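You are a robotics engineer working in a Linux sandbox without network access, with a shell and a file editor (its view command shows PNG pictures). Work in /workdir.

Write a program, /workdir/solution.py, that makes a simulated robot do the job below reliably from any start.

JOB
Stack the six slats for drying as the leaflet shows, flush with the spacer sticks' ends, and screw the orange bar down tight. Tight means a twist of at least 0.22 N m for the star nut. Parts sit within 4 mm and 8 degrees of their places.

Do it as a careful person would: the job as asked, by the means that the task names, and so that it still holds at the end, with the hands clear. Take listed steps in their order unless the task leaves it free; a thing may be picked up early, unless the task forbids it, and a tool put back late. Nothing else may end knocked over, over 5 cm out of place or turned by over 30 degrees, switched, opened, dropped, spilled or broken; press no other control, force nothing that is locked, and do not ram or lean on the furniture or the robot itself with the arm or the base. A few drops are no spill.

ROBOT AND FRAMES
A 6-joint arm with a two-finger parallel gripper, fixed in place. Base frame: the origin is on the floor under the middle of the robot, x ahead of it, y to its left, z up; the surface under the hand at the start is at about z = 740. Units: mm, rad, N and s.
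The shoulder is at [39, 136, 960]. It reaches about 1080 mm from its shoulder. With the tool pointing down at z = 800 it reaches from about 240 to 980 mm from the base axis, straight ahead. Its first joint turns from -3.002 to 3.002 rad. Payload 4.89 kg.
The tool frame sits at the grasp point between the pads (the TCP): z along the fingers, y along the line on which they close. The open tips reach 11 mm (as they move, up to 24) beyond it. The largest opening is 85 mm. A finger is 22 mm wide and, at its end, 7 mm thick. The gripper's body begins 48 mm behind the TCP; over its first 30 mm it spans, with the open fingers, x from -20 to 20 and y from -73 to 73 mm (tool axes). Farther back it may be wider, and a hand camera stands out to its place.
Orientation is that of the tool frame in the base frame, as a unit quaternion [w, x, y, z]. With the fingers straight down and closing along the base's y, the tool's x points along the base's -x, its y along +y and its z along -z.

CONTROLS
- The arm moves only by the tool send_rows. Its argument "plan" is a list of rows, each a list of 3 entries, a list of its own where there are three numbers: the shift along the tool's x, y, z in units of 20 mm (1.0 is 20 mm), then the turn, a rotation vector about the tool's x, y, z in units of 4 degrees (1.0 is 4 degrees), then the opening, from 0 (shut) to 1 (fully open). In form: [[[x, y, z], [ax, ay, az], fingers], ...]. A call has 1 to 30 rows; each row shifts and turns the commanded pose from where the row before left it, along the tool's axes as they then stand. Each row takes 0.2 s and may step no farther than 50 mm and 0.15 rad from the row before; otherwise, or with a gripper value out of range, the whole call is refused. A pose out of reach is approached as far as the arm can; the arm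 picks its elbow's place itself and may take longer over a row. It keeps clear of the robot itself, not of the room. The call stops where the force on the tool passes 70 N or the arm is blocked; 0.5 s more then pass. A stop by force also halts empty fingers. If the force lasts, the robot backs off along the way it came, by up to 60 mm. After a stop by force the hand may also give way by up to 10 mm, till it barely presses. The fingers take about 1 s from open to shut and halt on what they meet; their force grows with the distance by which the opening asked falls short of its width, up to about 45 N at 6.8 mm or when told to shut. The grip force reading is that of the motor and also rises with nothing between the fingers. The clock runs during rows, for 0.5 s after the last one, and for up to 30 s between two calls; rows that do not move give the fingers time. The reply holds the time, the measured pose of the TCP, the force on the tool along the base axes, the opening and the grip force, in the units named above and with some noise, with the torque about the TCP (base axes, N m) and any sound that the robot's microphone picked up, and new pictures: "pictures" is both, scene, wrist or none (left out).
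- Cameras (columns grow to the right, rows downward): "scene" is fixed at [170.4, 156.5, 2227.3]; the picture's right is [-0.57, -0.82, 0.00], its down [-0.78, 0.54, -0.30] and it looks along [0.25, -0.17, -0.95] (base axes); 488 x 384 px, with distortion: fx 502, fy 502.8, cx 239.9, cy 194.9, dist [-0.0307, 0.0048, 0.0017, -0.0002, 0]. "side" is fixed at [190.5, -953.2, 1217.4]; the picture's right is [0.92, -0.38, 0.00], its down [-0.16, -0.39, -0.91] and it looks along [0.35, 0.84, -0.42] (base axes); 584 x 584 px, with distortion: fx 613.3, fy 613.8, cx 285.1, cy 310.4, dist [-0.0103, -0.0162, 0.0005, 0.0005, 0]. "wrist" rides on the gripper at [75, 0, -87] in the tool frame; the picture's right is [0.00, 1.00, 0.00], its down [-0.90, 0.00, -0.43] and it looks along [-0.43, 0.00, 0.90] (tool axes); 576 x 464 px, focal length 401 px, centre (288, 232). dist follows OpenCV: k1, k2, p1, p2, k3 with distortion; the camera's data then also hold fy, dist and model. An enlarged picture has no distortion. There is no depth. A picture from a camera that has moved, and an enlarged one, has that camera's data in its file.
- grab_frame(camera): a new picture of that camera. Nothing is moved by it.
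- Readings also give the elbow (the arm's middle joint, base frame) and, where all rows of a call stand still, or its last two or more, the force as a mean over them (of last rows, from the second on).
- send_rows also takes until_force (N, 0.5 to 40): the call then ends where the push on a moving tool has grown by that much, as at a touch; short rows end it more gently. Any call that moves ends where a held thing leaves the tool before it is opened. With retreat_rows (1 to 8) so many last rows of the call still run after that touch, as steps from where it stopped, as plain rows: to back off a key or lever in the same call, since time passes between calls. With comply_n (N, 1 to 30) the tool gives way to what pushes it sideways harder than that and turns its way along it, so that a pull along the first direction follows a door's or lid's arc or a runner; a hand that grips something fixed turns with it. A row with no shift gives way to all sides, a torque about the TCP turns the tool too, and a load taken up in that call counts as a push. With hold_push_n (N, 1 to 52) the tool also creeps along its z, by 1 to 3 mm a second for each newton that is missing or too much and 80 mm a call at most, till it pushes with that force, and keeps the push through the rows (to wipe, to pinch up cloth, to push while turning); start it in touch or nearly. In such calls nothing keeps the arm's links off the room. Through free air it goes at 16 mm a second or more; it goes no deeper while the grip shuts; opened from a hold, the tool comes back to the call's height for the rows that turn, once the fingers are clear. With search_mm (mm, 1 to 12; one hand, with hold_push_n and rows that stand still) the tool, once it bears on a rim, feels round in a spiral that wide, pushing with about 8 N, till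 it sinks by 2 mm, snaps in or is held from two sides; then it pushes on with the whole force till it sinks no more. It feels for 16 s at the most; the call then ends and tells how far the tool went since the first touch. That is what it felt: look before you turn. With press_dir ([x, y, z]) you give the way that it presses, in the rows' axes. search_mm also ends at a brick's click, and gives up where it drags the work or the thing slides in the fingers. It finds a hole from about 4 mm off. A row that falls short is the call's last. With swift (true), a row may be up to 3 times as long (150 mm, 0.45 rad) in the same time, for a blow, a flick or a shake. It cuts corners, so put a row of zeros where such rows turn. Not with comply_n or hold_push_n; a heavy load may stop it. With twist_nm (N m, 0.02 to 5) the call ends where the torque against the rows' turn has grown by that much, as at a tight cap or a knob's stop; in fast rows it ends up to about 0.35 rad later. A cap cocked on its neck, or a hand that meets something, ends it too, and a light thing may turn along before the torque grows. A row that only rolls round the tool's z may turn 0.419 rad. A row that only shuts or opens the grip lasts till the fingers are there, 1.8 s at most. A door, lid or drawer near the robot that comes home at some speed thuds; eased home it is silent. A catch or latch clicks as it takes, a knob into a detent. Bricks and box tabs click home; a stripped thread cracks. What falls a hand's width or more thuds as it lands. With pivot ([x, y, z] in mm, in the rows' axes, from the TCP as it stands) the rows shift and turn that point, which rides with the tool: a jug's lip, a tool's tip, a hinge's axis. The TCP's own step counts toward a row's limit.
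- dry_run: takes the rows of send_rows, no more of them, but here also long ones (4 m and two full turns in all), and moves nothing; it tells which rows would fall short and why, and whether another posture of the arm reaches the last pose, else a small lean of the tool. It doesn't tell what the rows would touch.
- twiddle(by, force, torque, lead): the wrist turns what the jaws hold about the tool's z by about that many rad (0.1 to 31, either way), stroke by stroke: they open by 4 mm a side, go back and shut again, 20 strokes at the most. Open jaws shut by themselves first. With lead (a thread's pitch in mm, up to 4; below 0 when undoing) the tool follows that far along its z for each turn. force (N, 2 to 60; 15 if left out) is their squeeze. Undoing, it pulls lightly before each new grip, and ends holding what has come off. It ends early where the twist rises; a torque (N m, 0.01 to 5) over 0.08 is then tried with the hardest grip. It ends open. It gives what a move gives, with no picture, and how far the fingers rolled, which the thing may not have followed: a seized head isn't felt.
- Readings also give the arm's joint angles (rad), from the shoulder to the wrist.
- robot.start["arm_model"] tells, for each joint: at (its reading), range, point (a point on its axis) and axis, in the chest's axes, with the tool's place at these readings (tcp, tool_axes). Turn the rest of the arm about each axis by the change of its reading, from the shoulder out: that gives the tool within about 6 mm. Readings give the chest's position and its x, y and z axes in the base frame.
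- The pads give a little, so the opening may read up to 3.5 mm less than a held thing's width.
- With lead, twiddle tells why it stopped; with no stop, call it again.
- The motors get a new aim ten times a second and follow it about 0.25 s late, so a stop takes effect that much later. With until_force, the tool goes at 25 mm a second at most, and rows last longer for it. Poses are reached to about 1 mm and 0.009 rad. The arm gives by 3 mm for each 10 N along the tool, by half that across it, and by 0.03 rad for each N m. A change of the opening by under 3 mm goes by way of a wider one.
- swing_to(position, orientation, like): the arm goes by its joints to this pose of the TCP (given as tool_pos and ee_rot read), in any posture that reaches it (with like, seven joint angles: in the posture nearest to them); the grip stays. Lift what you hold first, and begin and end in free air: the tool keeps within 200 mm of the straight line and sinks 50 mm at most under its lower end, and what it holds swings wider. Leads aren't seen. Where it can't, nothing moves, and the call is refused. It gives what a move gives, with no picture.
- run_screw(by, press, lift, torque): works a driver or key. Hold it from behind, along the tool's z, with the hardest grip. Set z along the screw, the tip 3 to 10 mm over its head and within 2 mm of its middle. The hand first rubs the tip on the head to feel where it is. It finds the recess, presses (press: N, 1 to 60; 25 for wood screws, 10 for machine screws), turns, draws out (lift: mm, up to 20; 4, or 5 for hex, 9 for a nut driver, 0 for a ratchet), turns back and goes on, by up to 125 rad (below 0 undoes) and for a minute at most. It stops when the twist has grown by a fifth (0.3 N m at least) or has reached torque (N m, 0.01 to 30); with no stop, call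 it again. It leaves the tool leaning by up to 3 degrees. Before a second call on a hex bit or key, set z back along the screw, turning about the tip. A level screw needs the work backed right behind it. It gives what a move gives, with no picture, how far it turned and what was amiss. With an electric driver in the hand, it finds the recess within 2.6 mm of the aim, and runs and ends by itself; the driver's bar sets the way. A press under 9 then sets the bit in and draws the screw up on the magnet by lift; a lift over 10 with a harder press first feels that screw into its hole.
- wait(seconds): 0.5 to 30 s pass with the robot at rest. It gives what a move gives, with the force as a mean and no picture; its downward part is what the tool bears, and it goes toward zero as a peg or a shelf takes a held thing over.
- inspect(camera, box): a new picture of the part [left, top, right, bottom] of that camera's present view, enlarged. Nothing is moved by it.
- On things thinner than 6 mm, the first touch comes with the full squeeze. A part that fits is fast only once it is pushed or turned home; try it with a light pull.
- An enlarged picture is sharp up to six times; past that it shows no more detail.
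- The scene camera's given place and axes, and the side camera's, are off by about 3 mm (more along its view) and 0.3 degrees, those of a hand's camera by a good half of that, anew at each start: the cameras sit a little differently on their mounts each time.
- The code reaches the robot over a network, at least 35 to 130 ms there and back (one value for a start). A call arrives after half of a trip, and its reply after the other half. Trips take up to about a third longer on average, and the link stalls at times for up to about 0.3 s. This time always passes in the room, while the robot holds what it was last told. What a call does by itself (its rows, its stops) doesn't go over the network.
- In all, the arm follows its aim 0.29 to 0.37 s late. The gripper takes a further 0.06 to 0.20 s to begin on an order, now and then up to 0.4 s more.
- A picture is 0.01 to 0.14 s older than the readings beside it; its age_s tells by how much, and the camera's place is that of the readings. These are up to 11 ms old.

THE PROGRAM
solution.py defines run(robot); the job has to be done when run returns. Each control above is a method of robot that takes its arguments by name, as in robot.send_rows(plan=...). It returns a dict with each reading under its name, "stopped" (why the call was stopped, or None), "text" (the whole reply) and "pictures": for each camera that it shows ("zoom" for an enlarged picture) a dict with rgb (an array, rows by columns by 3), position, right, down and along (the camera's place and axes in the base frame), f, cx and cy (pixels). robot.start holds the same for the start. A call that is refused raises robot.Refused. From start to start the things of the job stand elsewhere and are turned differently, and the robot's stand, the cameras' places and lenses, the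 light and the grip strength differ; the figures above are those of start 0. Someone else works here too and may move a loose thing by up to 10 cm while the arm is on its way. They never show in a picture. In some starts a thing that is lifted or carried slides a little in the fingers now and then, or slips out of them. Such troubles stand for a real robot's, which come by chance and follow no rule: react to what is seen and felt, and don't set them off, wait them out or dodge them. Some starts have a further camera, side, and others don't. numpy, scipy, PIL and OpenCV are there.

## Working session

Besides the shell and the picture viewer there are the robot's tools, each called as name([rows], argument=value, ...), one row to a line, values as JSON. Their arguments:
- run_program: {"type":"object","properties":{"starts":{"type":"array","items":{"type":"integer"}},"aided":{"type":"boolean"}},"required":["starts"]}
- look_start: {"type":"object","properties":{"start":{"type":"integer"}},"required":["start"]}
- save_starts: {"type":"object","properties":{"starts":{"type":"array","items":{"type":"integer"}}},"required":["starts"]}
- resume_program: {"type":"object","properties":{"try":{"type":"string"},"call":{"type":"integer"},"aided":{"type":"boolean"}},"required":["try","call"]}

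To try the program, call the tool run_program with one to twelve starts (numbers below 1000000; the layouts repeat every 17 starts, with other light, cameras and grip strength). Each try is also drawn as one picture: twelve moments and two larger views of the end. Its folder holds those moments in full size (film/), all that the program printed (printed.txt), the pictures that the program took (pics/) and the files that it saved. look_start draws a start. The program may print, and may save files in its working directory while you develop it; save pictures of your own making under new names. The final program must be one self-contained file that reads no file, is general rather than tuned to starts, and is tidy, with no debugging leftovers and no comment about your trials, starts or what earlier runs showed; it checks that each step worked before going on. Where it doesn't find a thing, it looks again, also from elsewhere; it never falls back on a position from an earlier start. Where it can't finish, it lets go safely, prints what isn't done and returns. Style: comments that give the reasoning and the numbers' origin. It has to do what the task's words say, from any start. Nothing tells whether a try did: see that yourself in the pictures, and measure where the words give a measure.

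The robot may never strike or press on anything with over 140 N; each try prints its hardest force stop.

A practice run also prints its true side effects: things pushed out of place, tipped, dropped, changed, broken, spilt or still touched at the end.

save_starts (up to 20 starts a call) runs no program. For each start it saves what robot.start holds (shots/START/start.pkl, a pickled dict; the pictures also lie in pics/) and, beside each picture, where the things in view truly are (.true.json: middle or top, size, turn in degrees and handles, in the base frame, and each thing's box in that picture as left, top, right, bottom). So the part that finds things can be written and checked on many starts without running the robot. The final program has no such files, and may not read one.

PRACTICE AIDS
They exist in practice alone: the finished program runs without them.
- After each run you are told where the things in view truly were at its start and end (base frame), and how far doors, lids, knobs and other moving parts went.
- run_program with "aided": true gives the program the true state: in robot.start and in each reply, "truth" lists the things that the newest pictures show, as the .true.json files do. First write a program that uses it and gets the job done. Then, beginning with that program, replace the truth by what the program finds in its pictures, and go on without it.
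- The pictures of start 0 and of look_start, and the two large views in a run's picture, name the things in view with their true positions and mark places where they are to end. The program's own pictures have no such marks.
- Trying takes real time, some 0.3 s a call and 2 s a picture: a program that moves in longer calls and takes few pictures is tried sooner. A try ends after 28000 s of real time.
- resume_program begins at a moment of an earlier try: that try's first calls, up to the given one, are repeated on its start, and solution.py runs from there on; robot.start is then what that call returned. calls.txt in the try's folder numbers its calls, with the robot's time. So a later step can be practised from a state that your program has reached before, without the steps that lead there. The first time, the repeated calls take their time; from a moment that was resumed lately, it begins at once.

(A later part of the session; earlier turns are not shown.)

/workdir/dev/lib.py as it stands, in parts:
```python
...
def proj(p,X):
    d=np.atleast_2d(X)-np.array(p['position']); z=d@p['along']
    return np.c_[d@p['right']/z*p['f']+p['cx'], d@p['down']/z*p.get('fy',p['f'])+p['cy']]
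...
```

run_program(starts=[0,3,4,5,8,11,14,15], aided=true)

```text
start 0: the program ran to its end; ended at 69 s after 33 calls; force stops 0; side effects: none; picture: runs/009_start0/film.png
truly, at the start (base frame, mm): fresh sawn slat middle [531.0, 185.0, 747.0], turned 3.0 degrees; fresh sawn slat middle [523.0, -253.0, 747.0], turned 2.0 degrees; spacer stick middle [697.0, 131.0, 747.0], turned -78.0 degrees; spacer stick middle [747.0, -308.0, 747.0], turned -139.0 degrees; fresh sawn slat middle [485.0, 264.0, 747.0], turned 3.0 degrees; fresh sawn slat middle [471.0, -335.0, 747.0], turned -6.0 degrees; spacer stick middle [851.0, 262.0, 747.0], turned 2.0 degrees; spacer stick middle [556.0, -190.0, 747.0], turned -4.0 degrees; fresh sawn slat middle [554.0, 380.0, 747.0], turned 5.0 degrees; fresh sawn slat middle [478.0, -472.0, 747.0], turned -20.0 degrees; press bar middle [446.0, -38.0, 746.0], turned -86.0 degrees; star nut middle [400.0, 111.0, 751.0], turned 38.0 degrees; star nut middle [427.0, -179.0, 751.0], turned 95.0 degrees
truly, at the end (base frame, mm): fresh sawn slat middle [531.0, 185.0, 747.0], turned 3.0 degrees; fresh sawn slat middle [523.0, -253.0, 747.0], turned 2.0 degrees; spacer stick middle [697.0, 131.0, 747.0], turned -78.0 degrees; spacer stick middle [747.0, -308.0, 747.0], turned -139.0 degrees; fresh sawn slat middle [485.0, 264.0, 747.0], turned 3.0 degrees; fresh sawn slat middle [471.0, -335.0, 747.0], turned -6.0 degrees; spacer stick middle [851.0, 262.0, 747.0], turned 2.0 degrees; spacer stick middle [556.0, -190.0, 747.0], turned -4.0 degrees; fresh sawn slat middle [554.0, 380.0, 747.0], turned 5.0 degrees; fresh sawn slat middle [478.0, -472.0, 747.0], turned -20.0 degrees; press bar middle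 [446.0, -38.0, 746.0], turned -86.0 degrees; star nut middle [400.0, 111.0, 751.0], turned 38.0 degrees; star nut middle [427.0, -179.0, 751.0], turned 95.0 degrees
truly, parts that move: workshop door lever turns from 0 (shut) to 40 (open) degrees: -0 at the start, -0 to -0 on the way, -0 at the end; brown mailer left inner wall turns from 90 (shut) to 0 (open) degrees: 0 at the start, 0 to 0 on the way, 0 at the end; brown mailer left wall top turns from 90 (shut) to 0 (open) degrees: 0 at the start, 0 to 0 on the way, 0 at the end
[ 592.         -113.00009155] -90.0 143.9999771118164 95.9999885559082
[592.  -30.5] 0.0 261.0 144.0

start 3: the program ran to its end; ended at 61 s after 31 calls; force stops 0; side effects: none; picture: runs/009_start3/film.png
truly, at the start (base frame, mm): fresh sawn slat middle [336.0, 598.0, 747.0], turned 46.0 degrees; fresh sawn slat middle [633.0, 279.0, 747.0], turned 44.0 degrees; spacer stick middle [495.0, 671.0, 747.0], turned -134.0 degrees; spacer stick middle [772.0, 445.0, 747.0], turned -27.0 degrees; fresh sawn slat middle [265.0, 628.0, 747.0], turned 42.0 degrees; fresh sawn slat middle [691.0, 221.0, 747.0], turned 46.0 degrees; spacer stick middle [412.0, 833.0, 747.0], turned 135.0 degrees; spacer stick middle [891.0, 459.0, 747.0], turned -22.0 degrees; fresh sawn slat middle [236.0, 737.0, 747.0], turned 48.0 degrees; fresh sawn slat middle [765.0, 156.0, 747.0], turned 44.0 degrees; press bar middle [411.0, 392.0, 746.0], turned -50.0 degrees; star nut middle [369.0, 762.0, 751.0], turned -45.0 degrees; star nut middle [601.0, 345.0, 751.0], turned 74.0 degrees; workshop door lever middle [-130.0, 538.0, 1021.0], turned to -0.0 degrees (shut 0.0, open 40.0); workshop door middle [-334.0, 334.0, 999.0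], turned to 0.0 degrees (shut 0.0, open 100.0)
truly, at the end (base frame, mm): fresh sawn slat middle [336.0, 598.0, 747.0], turned 46.0 degrees; fresh sawn slat middle [633.0, 279.0, 747.0], turned 44.0 degrees; spacer stick middle [495.0, 671.0, 747.0], turned -134.0 degrees; spacer stick middle [772.0, 445.0, 747.0], turned -27.0 degrees; fresh sawn slat middle [265.0, 628.0, 747.0], turned 42.0 degrees; fresh sawn slat middle [691.0, 221.0, 747.0], turned 46.0 degrees; spacer stick middle [412.0, 833.0, 747.0], turned 135.0 degrees; spacer stick middle [891.0, 459.0, 747.0], turned -22.0 degrees; fresh sawn slat middle [236.0, 737.0, 747.0], turned 48.0 degrees; fresh sawn slat middle [765.0, 156.0, 747.0], turned 44.0 degrees; press bar middle [411.0, 392.0, 746.0], turned -50.0 degrees; star nut middle [369.0, 762.0, 751.0], turned -45.0 degrees; star nut middle [601.0, 345.0, 751.0], turned 74.0 degrees; leaflet middle [732.0, 751.0, 873.0], turned -51.0 degrees
truly, parts that move: workshop door lever turns from 0 (shut) to 40 (open) degrees: -0 at the start, -0 to -0 on the way, -0 at the end; workshop door turns from 0 (shut) to 100 (open) degrees: 0 at the start, 0 to 0 on the way, 0 at the end; brown mailer left inner wall turns from 90 (shut) to 0 (open) degrees: 0 at the start, 0 to 0 on the way, 0 at the end; brown mailer left wall top turns from 90 (shut) to 0 (open) degrees: 0 at the start, 0 to 0 on the way, 0 at the end; brown mailer left front ear turns from 90 (shut) to 0 (open) degrees: -0 at the start, -0 to -0 on the way, -0 at the end
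[552.51669312 509.34362793] 45.578723907470646 268.6868591308594 147.79919815063477

start 4: the program ran to its end; ended at 65 s after 31 calls; force stops 0; side effects: none; picture: runs/009_start4/film.png
truly, at the start (base frame, mm): fresh sawn slat middle [329.0, 513.0, 747.0], turned 46.0 degrees; fresh sawn slat middle [601.0, 181.0, 747.0], turned -127.0 degrees; spacer stick middle [413.0, 737.0, 747.0], turned -23.0 degrees; spacer stick middle [668.0, 481.0, 747.0], turned 114.0 degrees; fresh sawn slat middle [243.0, 555.0, 747.0], turned 47.0 degrees; fresh sawn slat middle [706.0, 152.0, 747.0], turned 48.0 degrees; spacer stick middle [474.0, 653.0, 747.0], turned 48.0 degrees; spacer stick middle [898.0, 327.0, 747.0], turned -2.0 degrees; fresh sawn slat middle [203.0, 620.0, 747.0], turned 44.0 degrees; fresh sawn slat middle [896.0, 71.0, 747.0], turned 25.0 degrees; press bar middle [418.0, 318.0, 746.0], turned -43.0 degrees; star nut middle [402.0, 493.0, 751.0], turned -148.0 degrees; star nut middle [671.0, 342.0, 751.0], turned -107.0 degrees
truly, at the end (base frame, mm): fresh sawn slat middle [329.0, 513.0, 747.0], turned 46.0 degrees; fresh sawn slat middle [601.0, 181.0, 747.0], turned -127.0 degrees; spacer stick middle [413.0, 737.0, 747.0], turned -23.0 degrees; spacer stick middle [668.0, 481.0, 747.0], turned 114.0 degrees; fresh sawn slat middle [243.0, 555.0, 747.0], turned 47.0 degrees; fresh sawn slat middle [706.0, 152.0, 747.0], turned 48.0 degrees; spacer stick middle [474.0, 653.0, 747.0], turned 48.0 degrees; spacer stick middle [898.0, 327.0, 747.0], turned -2.0 degrees; fresh sawn slat middle [203.0, 620.0, 747.0], turned 44.0 degrees; fresh sawn slat middle [896.0, 71.0, 747.0], turned 25.0 degrees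; press bar middle [418.0, 318.0, 746.0], turned -43.0 degrees; star nut middle [402.0, 493.0, 751.0], turned -148.0 degrees; star nut middle [671.0, 342.0, 751.0], turned -107.0 degrees; leaflet middle [764.0, 631.0, 873.0], turned -47.0 degrees
truly, parts that move: workshop door lever turns from 0 (shut) to 40 (open) degrees: -0 at the start, -0 to -0 on the way, -0 at the end; brown mailer left inner wall turns from 90 (shut) to 0 (open) degrees: 0 at the start, 0 to 0 on the way, 0 at the end; brown mailer left wall top turns from 90 (shut) to 0 (open) degrees: 0 at the start, 0 to 0 on the way, 0 at the end
[555.25 442.75] 45.00000000000005 277.8929214477539 148.49242401123047

start 5: the program ran to its end; ended at 53 s after 28 calls; force stops 0; side effects: none; picture: runs/009_start5/film.png
truly, at the start (base frame, mm): fresh sawn slat middle [373.0, 482.0, 747.0], turned 43.0 degrees; fresh sawn slat middle [683.0, 234.0, 747.0], turned 31.0 degrees; spacer stick middle [439.0, 659.0, 747.0], turned -34.0 degrees; spacer stick middle [992.0, 394.0, 747.0], turned 140.0 degrees; fresh sawn slat middle [285.0, 528.0, 747.0], turned -132.0 degrees; fresh sawn slat middle [721.0, 110.0, 747.0], turned 44.0 degrees; spacer stick middle [520.0, 784.0, 747.0], turned -93.0 degrees; spacer stick middle [925.0, 163.0, 747.0], turned -128.0 degrees; fresh sawn slat middle [248.0, 593.0, 747.0], turned 44.0 degrees; fresh sawn slat middle [816.0, -41.0, 747.0], turned 150.0 degrees; press bar middle [461.0, 290.0, 746.0], turned -46.0 degrees; star nut middle [180.0, 636.0, 751.0], turned -65.0 degrees; star nut middle [540.0, 104.0, 751.0], turned -47.0 degrees
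truly, at the end (base frame, mm): fresh sawn slat middle [373.0, 482.0, 747.0], turned 43.0 degrees; fresh sawn slat middle [683.0, 234.0, 747.0], turned 31.0 degrees; spacer stick middle [439.0, 659.0, 747.0], turned -34.0 degrees; spacer stick middle [992.0, 394.0, 747.0], turned 140.0 degrees; fresh sawn slat middle [285.0, 528.0, 747.0], turned -132.0 degrees; fresh sawn slat middle [721.0, 110.0, 747.0], turned 44.0 degrees; spacer stick middle [520.0, 784.0, 747.0], turned -93.0 degrees; spacer stick middle [925.0, 163.0, 747.0], turned -128.0 degrees; fresh sawn slat middle [248.0, 593.0, 747.0], turned 44.0 degrees; fresh sawn slat middle [816.0, -41.0, 747.0], turned 150.0 degrees; press bar middle [461.0, 290.0, 746.0], turned -46.0 degrees; star nut middle [180.0, 636.0, 751.0], turned -65.0 degrees; star nut middle [540.0, 104.0, 751.0], turned -47.0 degrees; leaflet middle [750.0, 611.0, 873.0], turned -49.0 degrees
truly, parts that move: workshop door lever turns from 0 (shut) to 40 (open) degrees: -0 at the start, -0 to -0 on the way, -0 at the end; brown mailer left inner wall turns from 90 (shut) to 0 (open) degrees: 0 at the start, 0 to 0 on the way, 0 at the end; brown mailer left wall top turns from 90 (shut) to 0 (open) degrees: 0 at the start, 0 to 0 on the way, 0 at the end
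[584.5        403.00009155] 45.00000000000005 277.8929214477539 146.37110137939453

start 8: the program ran to its end; ended at 64 s after 28 calls; force stops 0; side effects: none; picture: runs/009_start8/film.png
truly, at the start (base frame, mm): fresh sawn slat middle [329.0, 413.0, 747.0], turned 52.0 degrees; fresh sawn slat middle [645.0, 140.0, 747.0], turned 43.0 degrees; spacer stick middle [501.0, 564.0, 747.0], turned 43.0 degrees; spacer stick middle [906.0, 186.0, 747.0], turned -171.0 degrees; fresh sawn slat middle [306.0, 526.0, 747.0], turned 40.0 degrees; fresh sawn slat middle [691.0, 80.0, 747.0], turned 46.0 degrees; spacer stick middle [439.0, 739.0, 747.0], turned 26.0 degrees; spacer stick middle [913.0, 364.0, 747.0], turned -123.0 degrees; fresh sawn slat middle [228.0, 566.0, 747.0], turned 43.0 degrees; fresh sawn slat middle [821.0, -57.0, 747.0], turned 10.0 degrees; press bar middle [434.0, 254.0, 746.0], turned -54.0 degrees; star nut middle [213.0, 668.0, 751.0], turned -43.0 degrees; star nut middle [662.0, 419.0, 751.0], turned -38.0 degrees; workshop door lever middle [-130.0, 396.0, 1021.0], turned to -0.0 degrees (shut 0.0, open 40.0)
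truly, at the end (base frame, mm): fresh sawn slat middle [329.0, 413.0, 747.0], turned 52.0 degrees; fresh sawn slat middle [645.0, 140.0, 747.0], turned 43.0 degrees; spacer stick middle [501.0, 564.0, 747.0], turned 43.0 degrees; spacer stick middle [906.0, 186.0, 747.0], turned -171.0 degrees; fresh sawn slat middle [306.0, 526.0, 747.0], turned 40.0 degrees; fresh sawn slat middle [691.0, 80.0, 747.0], turned 46.0 degrees; spacer stick middle [439.0, 739.0, 747.0], turned 26.0 degrees; spacer stick middle [913.0, 364.0, 747.0], turned -123.0 degrees; fresh sawn slat middle [228.0, 566.0, 747.0], turned 43.0 degrees; fresh sawn slat middle [821.0, -57.0, 747.0], turned 10.0 degrees; press bar middle [434.0, 254.0, 746.0], turned -54.0 degrees; star nut middle [213.0, 668.0, 751.0], turned -43.0 degrees; star nut middle [662.0, 419.0, 751.0], turned -38.0 degrees; leaflet middle [727.0, 595.0, 873.0], turned -44.0 degrees
truly, parts that move: workshop door lever turns from 0 (shut) to 40 (open) degrees: -0 at the start, -0 to -0 on the way, -0 at the end; brown mailer left inner wall turns from 90 (shut) to 0 (open) degrees: 0 at the start, 0 to 0 on the way, 0 at the end; brown mailer left wall top turns from 90 (shut) to 0 (open) degrees: 0 at the start, 0 to 0 on the way, 0 at the end; brown mailer left lid wing turns from 90 (shut) to 0 (open) degrees: 0 at the start, 0 to 0 on the way, 0 at the end
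[544.         368.50009155] 45.00000000000005 277.8929214477539 150.6137466430664

start 11: the program ran to its end; ended at 63 s after 28 calls; force stops 0; side effects: none; picture: runs/009_start11/film.png
truly, at the start (base frame, mm): fresh sawn slat middle [366.0, 484.0, 747.0], turned 65.0 degrees; fresh sawn slat middle [627.0, 220.0, 747.0], turned 39.0 degrees; spacer stick middle [537.0, 615.0, 747.0], turned -179.0 degrees; spacer stick middle [790.0, 272.0, 747.0], turned -47.0 degrees; fresh sawn slat middle [278.0, 589.0, 747.0], turned 50.0 degrees; fresh sawn slat middle [677.0, 151.0, 747.0], turned 43.0 degrees; spacer stick middle [487.0, 750.0, 747.0], turned 44.0 degrees; spacer stick middle [880.0, 373.0, 747.0], turned 38.0 degrees; fresh sawn slat middle [370.0, 829.0, 747.0], turned 48.0 degrees; fresh sawn slat middle [739.0, 85.0, 747.0], turned 50.0 degrees; press bar middle [460.0, 293.0, 746.0], turned -53.0 degrees; star nut middle [151.0, 608.0, 751.0], turned -63.0 degrees; star nut middle [791.0, 29.0, 751.0], turned 83.0 degrees; workshop door lever middle [-130.0, 467.0, 1021.0], turned to -0.0 degrees (shut 0.0, open 40.0)
truly, at the end (base frame, mm): fresh sawn slat middle [366.0, 484.0, 747.0], turned 65.0 degrees; fresh sawn slat middle [627.0, 220.0, 747.0], turned 39.0 degrees; spacer stick middle [537.0, 615.0, 747.0], turned -179.0 degrees; spacer stick middle [790.0, 272.0, 747.0], turned -47.0 degrees; fresh sawn slat middle [278.0, 589.0, 747.0], turned 50.0 degrees; fresh sawn slat middle [677.0, 151.0, 747.0], turned 43.0 degrees; spacer stick middle [487.0, 750.0, 747.0], turned 44.0 degrees; spacer stick middle [880.0, 373.0, 747.0], turned 38.0 degrees; fresh sawn slat middle [370.0, 829.0, 747.0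], turned 48.0 degrees; fresh sawn slat middle [739.0, 85.0, 747.0], turned 50.0 degrees; press bar middle [460.0, 293.0, 746.0], turned -53.0 degrees; star nut middle [151.0, 608.0, 751.0], turned -63.0 degrees; star nut middle [791.0, 29.0, 751.0], turned 83.0 degrees; brown mailer left inner wall middle [965.0, -126.0, 741.0], turned to 0.0 degrees (shut 90.0, open 0.0); brown mailer left wall top middle [991.0, -153.0, 741.0], turned to 0.0 degrees (shut 90.0, open 0.0); brown mailer left outer wall middle [1018.0, -180.0, 741.0], turned to 0.0 degrees (shut 90.0, open 0.0)
truly, parts that move: workshop door lever turns from 0 (shut) to 40 (open) degrees: -0 at the start, -0 to -0 on the way, -0 at the end; brown mailer left inner wall turns from 90 (shut) to 0 (open) degrees: 0 at the start, 0 to 0 on the way, 0 at the end; brown mailer left wall top turns from 90 (shut) to 0 (open) degrees: 0 at the start, 0 to 0 on the way, 0 at the end; brown mailer left outer wall turns from 90 (shut) to 0 (open) degrees: 0 at the start, 0 to 0 on the way, 0 at the end
[556.00009155 446.50018311] 45.00000000000005 273.6503219604492 146.37110137939453

start 14: the program ran to its end; ended at 63 s after 31 calls; force stops 0; side effects: none; picture: runs/009_start14/film.png
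truly, at the start (base frame, mm): fresh sawn slat middle [392.0, 511.0, 747.0], turned 46.0 degrees; fresh sawn slat middle [702.0, 207.0, 747.0], turned 46.0 degrees; spacer stick middle [499.0, 661.0, 747.0], turned -37.0 degrees; spacer stick middle [818.0, 379.0, 747.0], turned 130.0 degrees; fresh sawn slat middle [344.0, 561.0, 747.0], turned 44.0 degrees; fresh sawn slat middle [792.0, 184.0, 747.0], turned 44.0 degrees; spacer stick middle [525.0, 789.0, 747.0], turned -54.0 degrees; spacer stick middle [999.0, 322.0, 747.0], turned -12.0 degrees; fresh sawn slat middle [256.0, 656.0, 747.0], turned 39.0 degrees; fresh sawn slat middle [955.0, 86.0, 747.0], turned -128.0 degrees; press bar middle [493.0, 331.0, 746.0], turned -36.0 degrees; star nut middle [639.0, 558.0, 751.0], turned 84.0 degrees; star nut middle [611.0, 229.0, 751.0], turned -31.0 degrees
truly, at the end (base frame, mm): fresh sawn slat middle [392.0, 511.0, 747.0], turned 46.0 degrees; fresh sawn slat middle [702.0, 207.0, 747.0], turned 46.0 degrees; spacer stick middle [499.0, 661.0, 747.0], turned -37.0 degrees; spacer stick middle [818.0, 379.0, 747.0], turned 130.0 degrees; fresh sawn slat middle [344.0, 561.0, 747.0], turned 44.0 degrees; fresh sawn slat middle [792.0, 184.0, 747.0], turned 44.0 degrees; spacer stick middle [525.0, 789.0, 747.0], turned -54.0 degrees; spacer stick middle [999.0, 322.0, 747.0], turned -12.0 degrees; fresh sawn slat middle [256.0, 656.0, 747.0], turned 39.0 degrees; fresh sawn slat middle [955.0, 86.0, 747.0], turned -128.0 degrees; press bar middle [493.0, 331.0, 746.0], turned -36.0 degrees; star nut middle [639.0, 558.0, 751.0], turned 84.0 degrees; star nut middle [611.0, 229.0, 751.0], turned -31.0 degrees; workshop door lever middle [-59.0, 467.0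, 1021.0], turned to -0.0 degrees (shut 0.0, open 40.0)
truly, parts that move: workshop door lever turns from 0 (shut) to 40 (open) degrees: -0 at the start, -0 to -0 on the way, -0 at the end; brown mailer left inner wall turns from 90 (shut) to 0 (open) degrees: 0 at the start, 0 to 0 on the way, 0 at the end; brown mailer left wall top turns from 90 (shut) to 0 (open) degrees: 0 at the start, 0 to 0 on the way, 0 at the end
[628.00009155 431.5       ] 45.00000000000005 256.6797637939453 146.37110137939453

start 15: the program ran to its end; ended at 60 s after 31 calls; force stops 0; side effects: none; picture: runs/009_start15/film.png
truly, at the start (base frame, mm): fresh sawn slat middle [501.0, -360.0, 747.0], turned -40.0 degrees; fresh sawn slat middle [197.0, -583.0, 747.0], turned -42.0 degrees; spacer stick middle [605.0, -231.0, 747.0], turned -43.0 degrees; spacer stick middle [374.0, -723.0, 747.0], turned -124.0 degrees; fresh sawn slat middle [519.0, -239.0, 747.0], turned -43.0 degrees; fresh sawn slat middle [96.0, -664.0, 747.0], turned -37.0 degrees; spacer stick middle [732.0, -374.0, 747.0], turned 178.0 degrees; spacer stick middle [244.0, -884.0, 747.0], turned 33.0 degrees; fresh sawn slat middle [629.0, -148.0, 747.0], turned -51.0 degrees; fresh sawn slat middle [61.0, -769.0, 747.0], turned 138.0 degrees; press bar middle [263.0, -423.0, 746.0], turned -146.0 degrees; star nut middle [541.0, -577.0, 751.0], turned 155.0 degrees; star nut middle [439.0, -607.0, 751.0], turned -136.0 degrees
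truly, at the end (base frame, mm): fresh sawn slat middle [501.0, -360.0, 747.0], turned -40.0 degrees; fresh sawn slat middle [197.0, -583.0, 747.0], turned -42.0 degrees; spacer stick middle [605.0, -231.0, 747.0], turned -43.0 degrees; spacer stick middle [374.0, -723.0, 747.0], turned -124.0 degrees; fresh sawn slat middle [519.0, -239.0, 747.0], turned -43.0 degrees; fresh sawn slat middle [96.0, -664.0, 747.0], turned -37.0 degrees; spacer stick middle [732.0, -374.0, 747.0], turned 178.0 degrees; spacer stick middle [244.0, -884.0, 747.0], turned 33.0 degrees; fresh sawn slat middle [629.0, -148.0, 747.0], turned -51.0 degrees; fresh sawn slat middle [61.0, -769.0, 747.0], turned 138.0 degrees; press bar middle [263.0, -423.0, 746.0], turned -146.0 degrees; star nut middle [541.0, -577.0, 751.0], turned 155.0 degrees; star nut middle [439.0, -607.0, 751.0], turned -136.0 degrees; brown mailer left inner wall middle [-162.0, -930.0, 741.0], turned to 0.0 degrees (shut 90.0, open 0.0); brown mailer left wall top middle [-188.0, -956.0, 741.0], turned to 0.0 degrees (shut 90.0, open 0.0); brown mailer left outer wall middle [-215.0, -983.0, 741.0], turned to 0.0 degrees (shut 90.0, open 0.0)
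truly, parts that move: workshop door lever turns from 0 (shut) to 40 (open) degrees: -0 at the start, -0 to -0 on the way, -0 at the end; brown mailer left inner wall turns from 90 (shut) to 0 (open) degrees: 0 at the start, 0 to 0 on the way, 0 at the end; brown mailer left wall top turns from 90 (shut) to 0 (open) degrees: 0 at the start, 0 to 0 on the way, 0 at the end; brown mailer left front ear turns from 90 (shut) to 0 (open) degrees: -0 at the start, -0 to -0 on the way, -0 at the end; brown mailer left back ear turns from 90 (shut) to 0 (open) degrees: 0 at the start, 0 to 0 on the way, 0 at the end; brown mailer left outer wall turns from 90 (shut) to 0 (open) degrees: 0 at the start, 0 to 0 on the way, 0 at the end
[ 398.5 -518. ] -45.00000000000005 265.16505432128906 150.6137466430664
```

```bash
cd /workdir
python3 - <<'E'
import pickle,cv2,numpy as np,glob
rows=[]
for i in (0,3,4,5,8,11,14,15):
    D=pickle.load(open(f'runs/009_start{i}/S.pkl','rb')); S={s['tag']:s for s in D['S']}
    rows.append(np.hstack([cv2.resize(S[t]['pic']['rgb'][:,:,::-1],None,fx=.45,fy=.45,interpolation=cv2.INTER_AREA) for t in ('s0','s1','s2','s3','b2','stick','nut')]))
cv2.imwrite('dev/a.png',np.vstack(rows))
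E
```

```text
(no output)
```

View /workdir/dev/a.png

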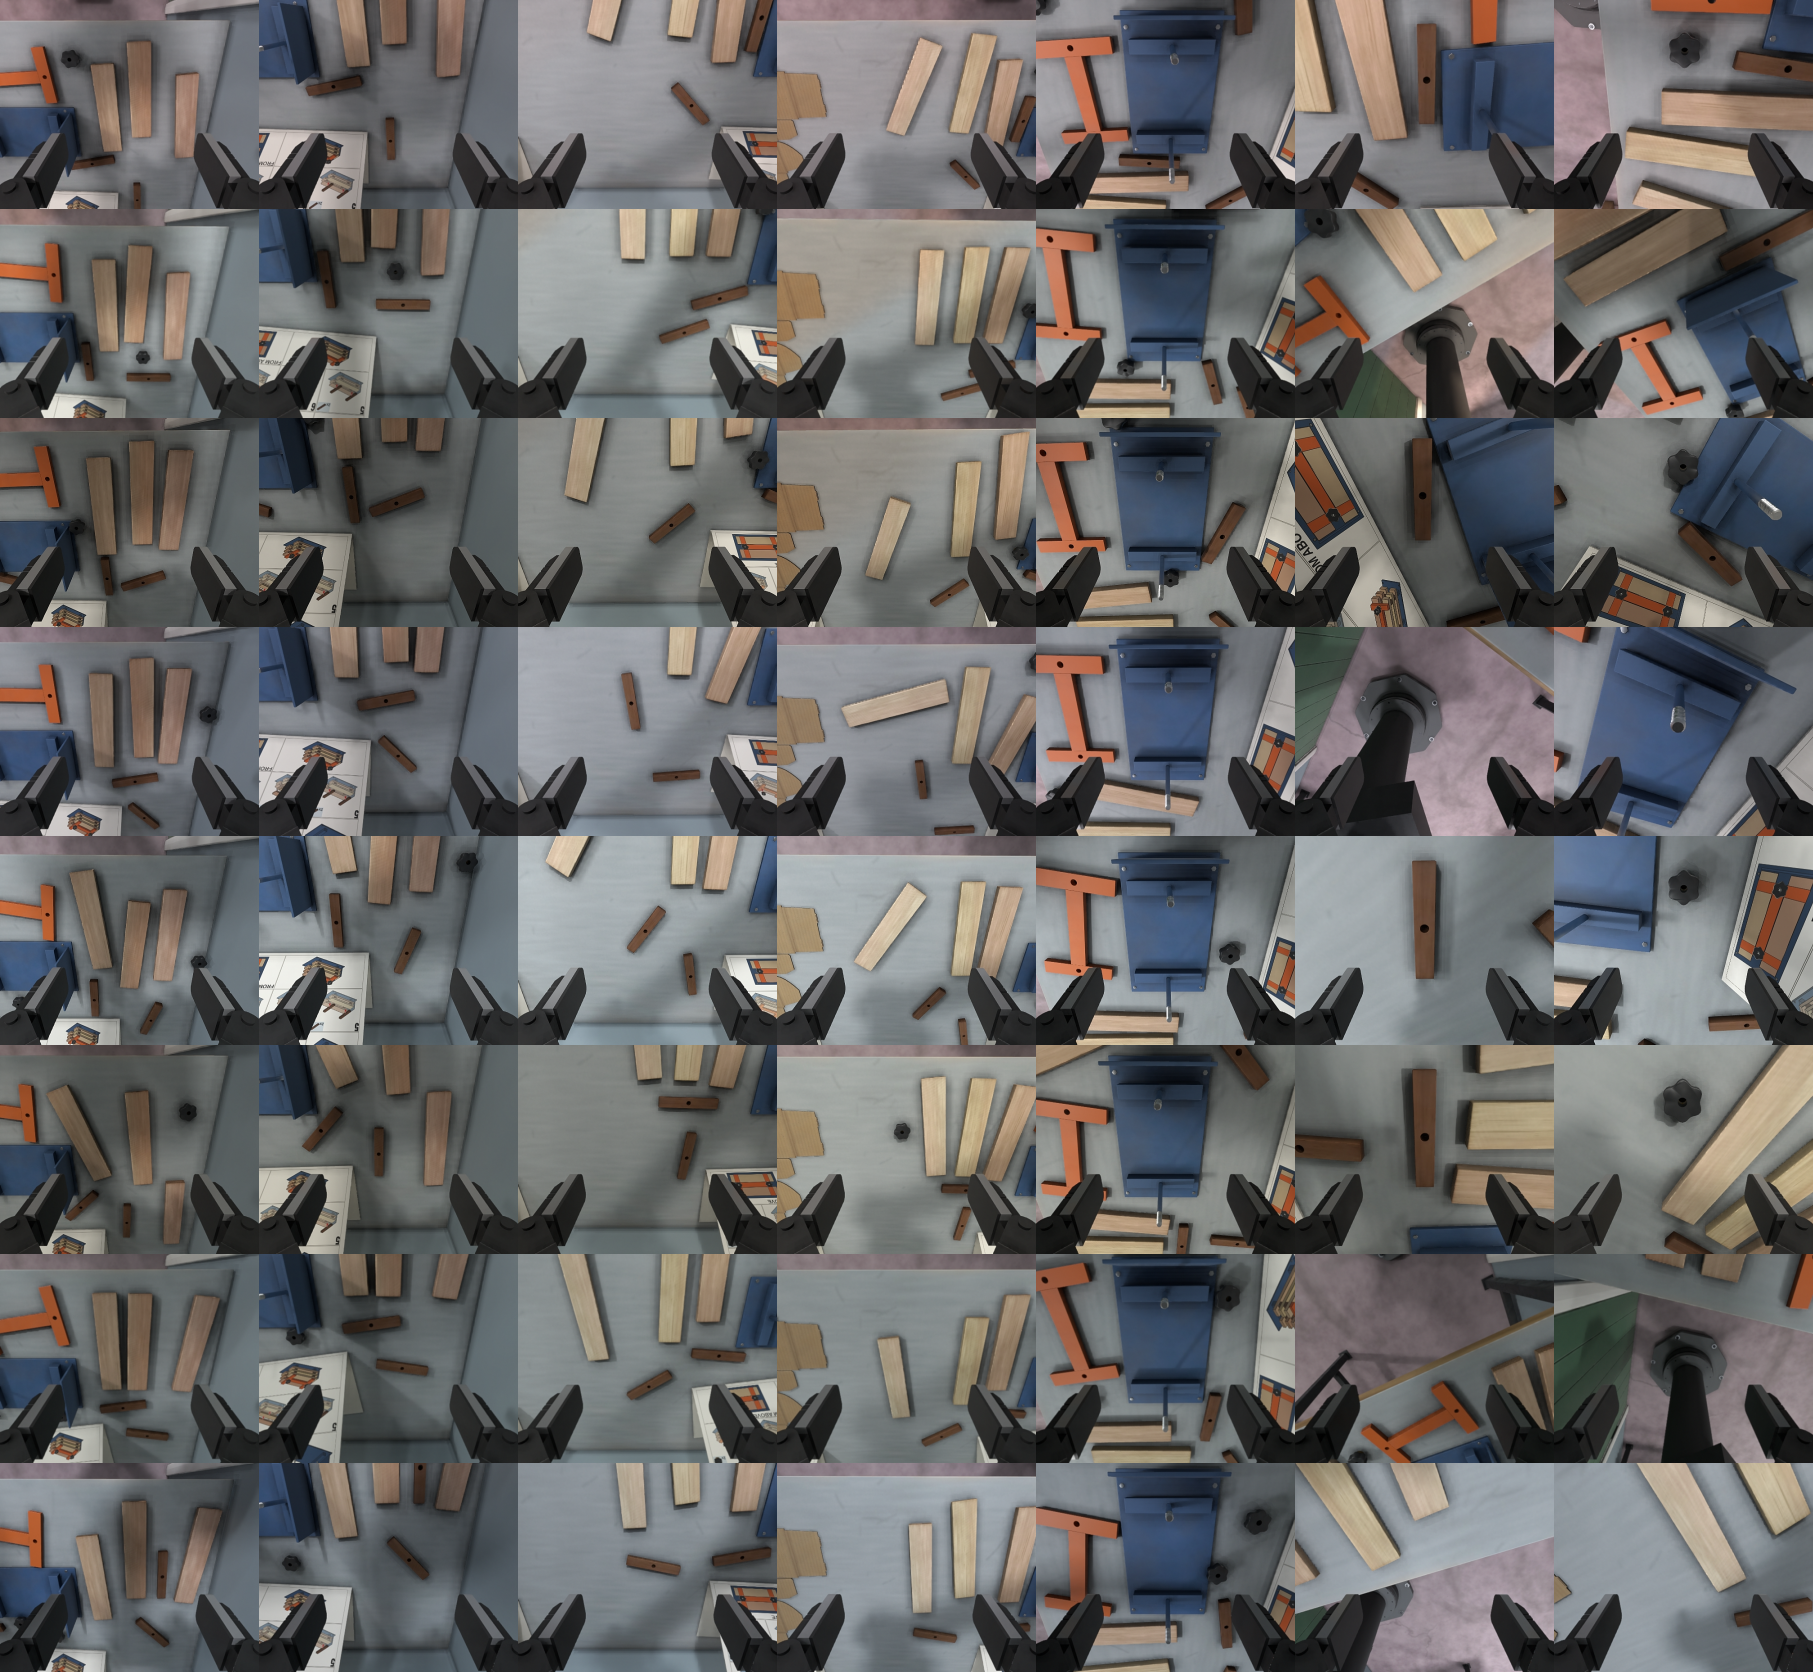

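```bash
cd /workdir; grep -h -i -m3 "short\|reach" runs/009_start5/calls.txt | cut -c1-200; tail -3 runs/009_start5/calls.txt | cut -c1-200; cat > dev/col.py <<'E'
import sys; sys.path.insert(0,'/workdir/dev')
from lib import *
np.set_printoptions(suppress=True,precision=2,linewidth=200)
for i in (0,3,4,5,8,11,14,15):
    D=pickle.load(open(f'/workdir/runs/009_start{i}/S.pkl','rb'))
    out={}; wp=[]
    for s in D['S'][:10]:
        p=s['pic']; L=np.log(cv2.GaussianBlur(p['rgb'].astype(np.float32),(0,0),1.2)+6)
        F=np.stack([L[...,0]-L[...,2],L[...,1]-(L[...,0]+L[...,2])/2,L.mean(2)],-1)
        T=F[:290][(abs(F[:290,:,0])<0.3)&(F[:290,:,2]>4.1)]; w=np.median(T,0); wp.append(w)
        for t in D['T']:
            if t['name'].split()[-1] not in ('slat','stick','bar','nut'): continue
            y=np.radians(t['yaw']); e=np.array([np.cos(y),np.sin(y),0])
            for k in (-.3,.3):
                X=np.r_[t['centre'][:2],t['foot_top_z'][1]]+e*k*t['size'][0]
                u,v=proj(p,X)[0].astype(int)
                if 0<=u<576 and 0<=v<290 and s['tag'][0]=='s': out.setdefault(t['name'].split()[-1],[]).append(F[v,u]-w)
    wp=np.array(wp); print(i,'white',wp.min(0),wp.max(0))
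    print('   ',*[f'{k} {np.percentile(v,3,axis=0)}..{np.percentile(v,97,axis=0)}' for k,v in sorted(out.items())])
E
python3 dev/col.py
```

```text
26 49.6 s send_rows
27 51.2 s send_rows
28 52.6 s send_rows
0 white [-0.03 -0.02  4.7 ] [ 0.02 -0.01  5.1 ]
    bar [ 1.2  -0.05 -0.35]..[ 1.32 -0.02 -0.25] nut [-0.03 -0.02 -1.19]..[ 0.01  0.   -0.96] slat [ 0.27 -0.04 -0.15]..[0.46 0.05 0.25] stick [ 0.6  -0.07 -0.97]..[ 0.62 -0.03 -0.57]
3 white [-0.05  0.01  4.74] [0.09 0.02 5.12]
    bar [ 1.21 -0.06 -0.56]..[ 1.24 -0.05 -0.32] nut [-0.26 -0.03 -1.47]..[ 0.    0.01 -0.92] slat [ 0.21 -0.04 -0.25]..[0.46 0.05 0.34] stick [ 0.58 -0.05 -1.22]..[ 0.66 -0.02 -0.42]
4 white [-0.02  0.01  4.54] [0.07 0.02 4.97]
    bar [ 1.22 -0.05 -0.53]..[ 1.26 -0.05 -0.19] nut [-0.07 -0.05 -1.4 ]..[ 0.03  0.01 -1.01] slat [ 0.25 -0.05 -0.13]..[0.47 0.06 0.26] stick [ 0.6  -0.05 -1.01]..[ 0.67 -0.03 -0.77]
5 white [-0.09 -0.01  4.72] [-0.05 -0.01  5.1 ]
    bar [ 1.18 -0.06 -0.45]..[ 1.3  -0.03 -0.12] nut [-0.06 -0.02 -1.24]..[-0.   -0.01 -0.85] slat [ 0.28 -0.04 -0.16]..[0.47 0.05 0.17] stick [ 0.59 -0.06 -0.75]..[ 0.64 -0.03 -0.6 ]
8 white [-0.08  0.01  4.68] [-0.05  0.02  5.18]
    bar [ 1.17 -0.04 -0.47]..[ 1.31 -0.02 -0.04] nut [-0.05 -0.02 -1.25]..[-0.03 -0.01 -0.93] slat [ 0.29 -0.04 -0.33]..[0.46 0.05 0.32] stick [ 0.6  -0.06 -0.89]..[ 0.63 -0.03 -0.49]
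11 white [-0.01  0.02  4.55] [0.01 0.03 5.11]
    bar [ 1.2  -0.04 -0.43]..[ 1.33 -0.02 -0.11] nut [-0.03 -0.02 -1.21]..[-0.    0.01 -1.1 ] slat [ 0.29 -0.04 -0.26]..[0.47 0.05 0.24] stick [ 0.61 -0.06 -0.9 ]..[ 0.65 -0.02 -0.52]
14 white [-0.08  0.02  4.65] [-0.05  0.03  4.96]
    bar [ 1.23 -0.06 -0.49]..[ 1.32 -0.04 -0.21] nut [-0.01 -0.02 -1.15]..[ 0.05 -0.01 -0.9 ] slat [ 0.29 -0.04 -0.11]..[0.46 0.06 0.13] stick [ 0.61 -0.05 -1.01]..[ 0.66 -0.03 -0.57]
15 white [-0.11  0.    4.51] [-0.08  0.01  5.09]
    bar [ 1.17 -0.07 -0.54]..[ 1.3  -0.03 -0.12] nut [ 0.05 -0.01 -0.87]..[ 0.07 -0.   -0.84] slat [ 0.28 -0.04 -0.3 ]..[0.45 0.05 0.35] stick [ 0.58 -0.05 -1.02]..[ 0.65 -0.03 -0.56]
```

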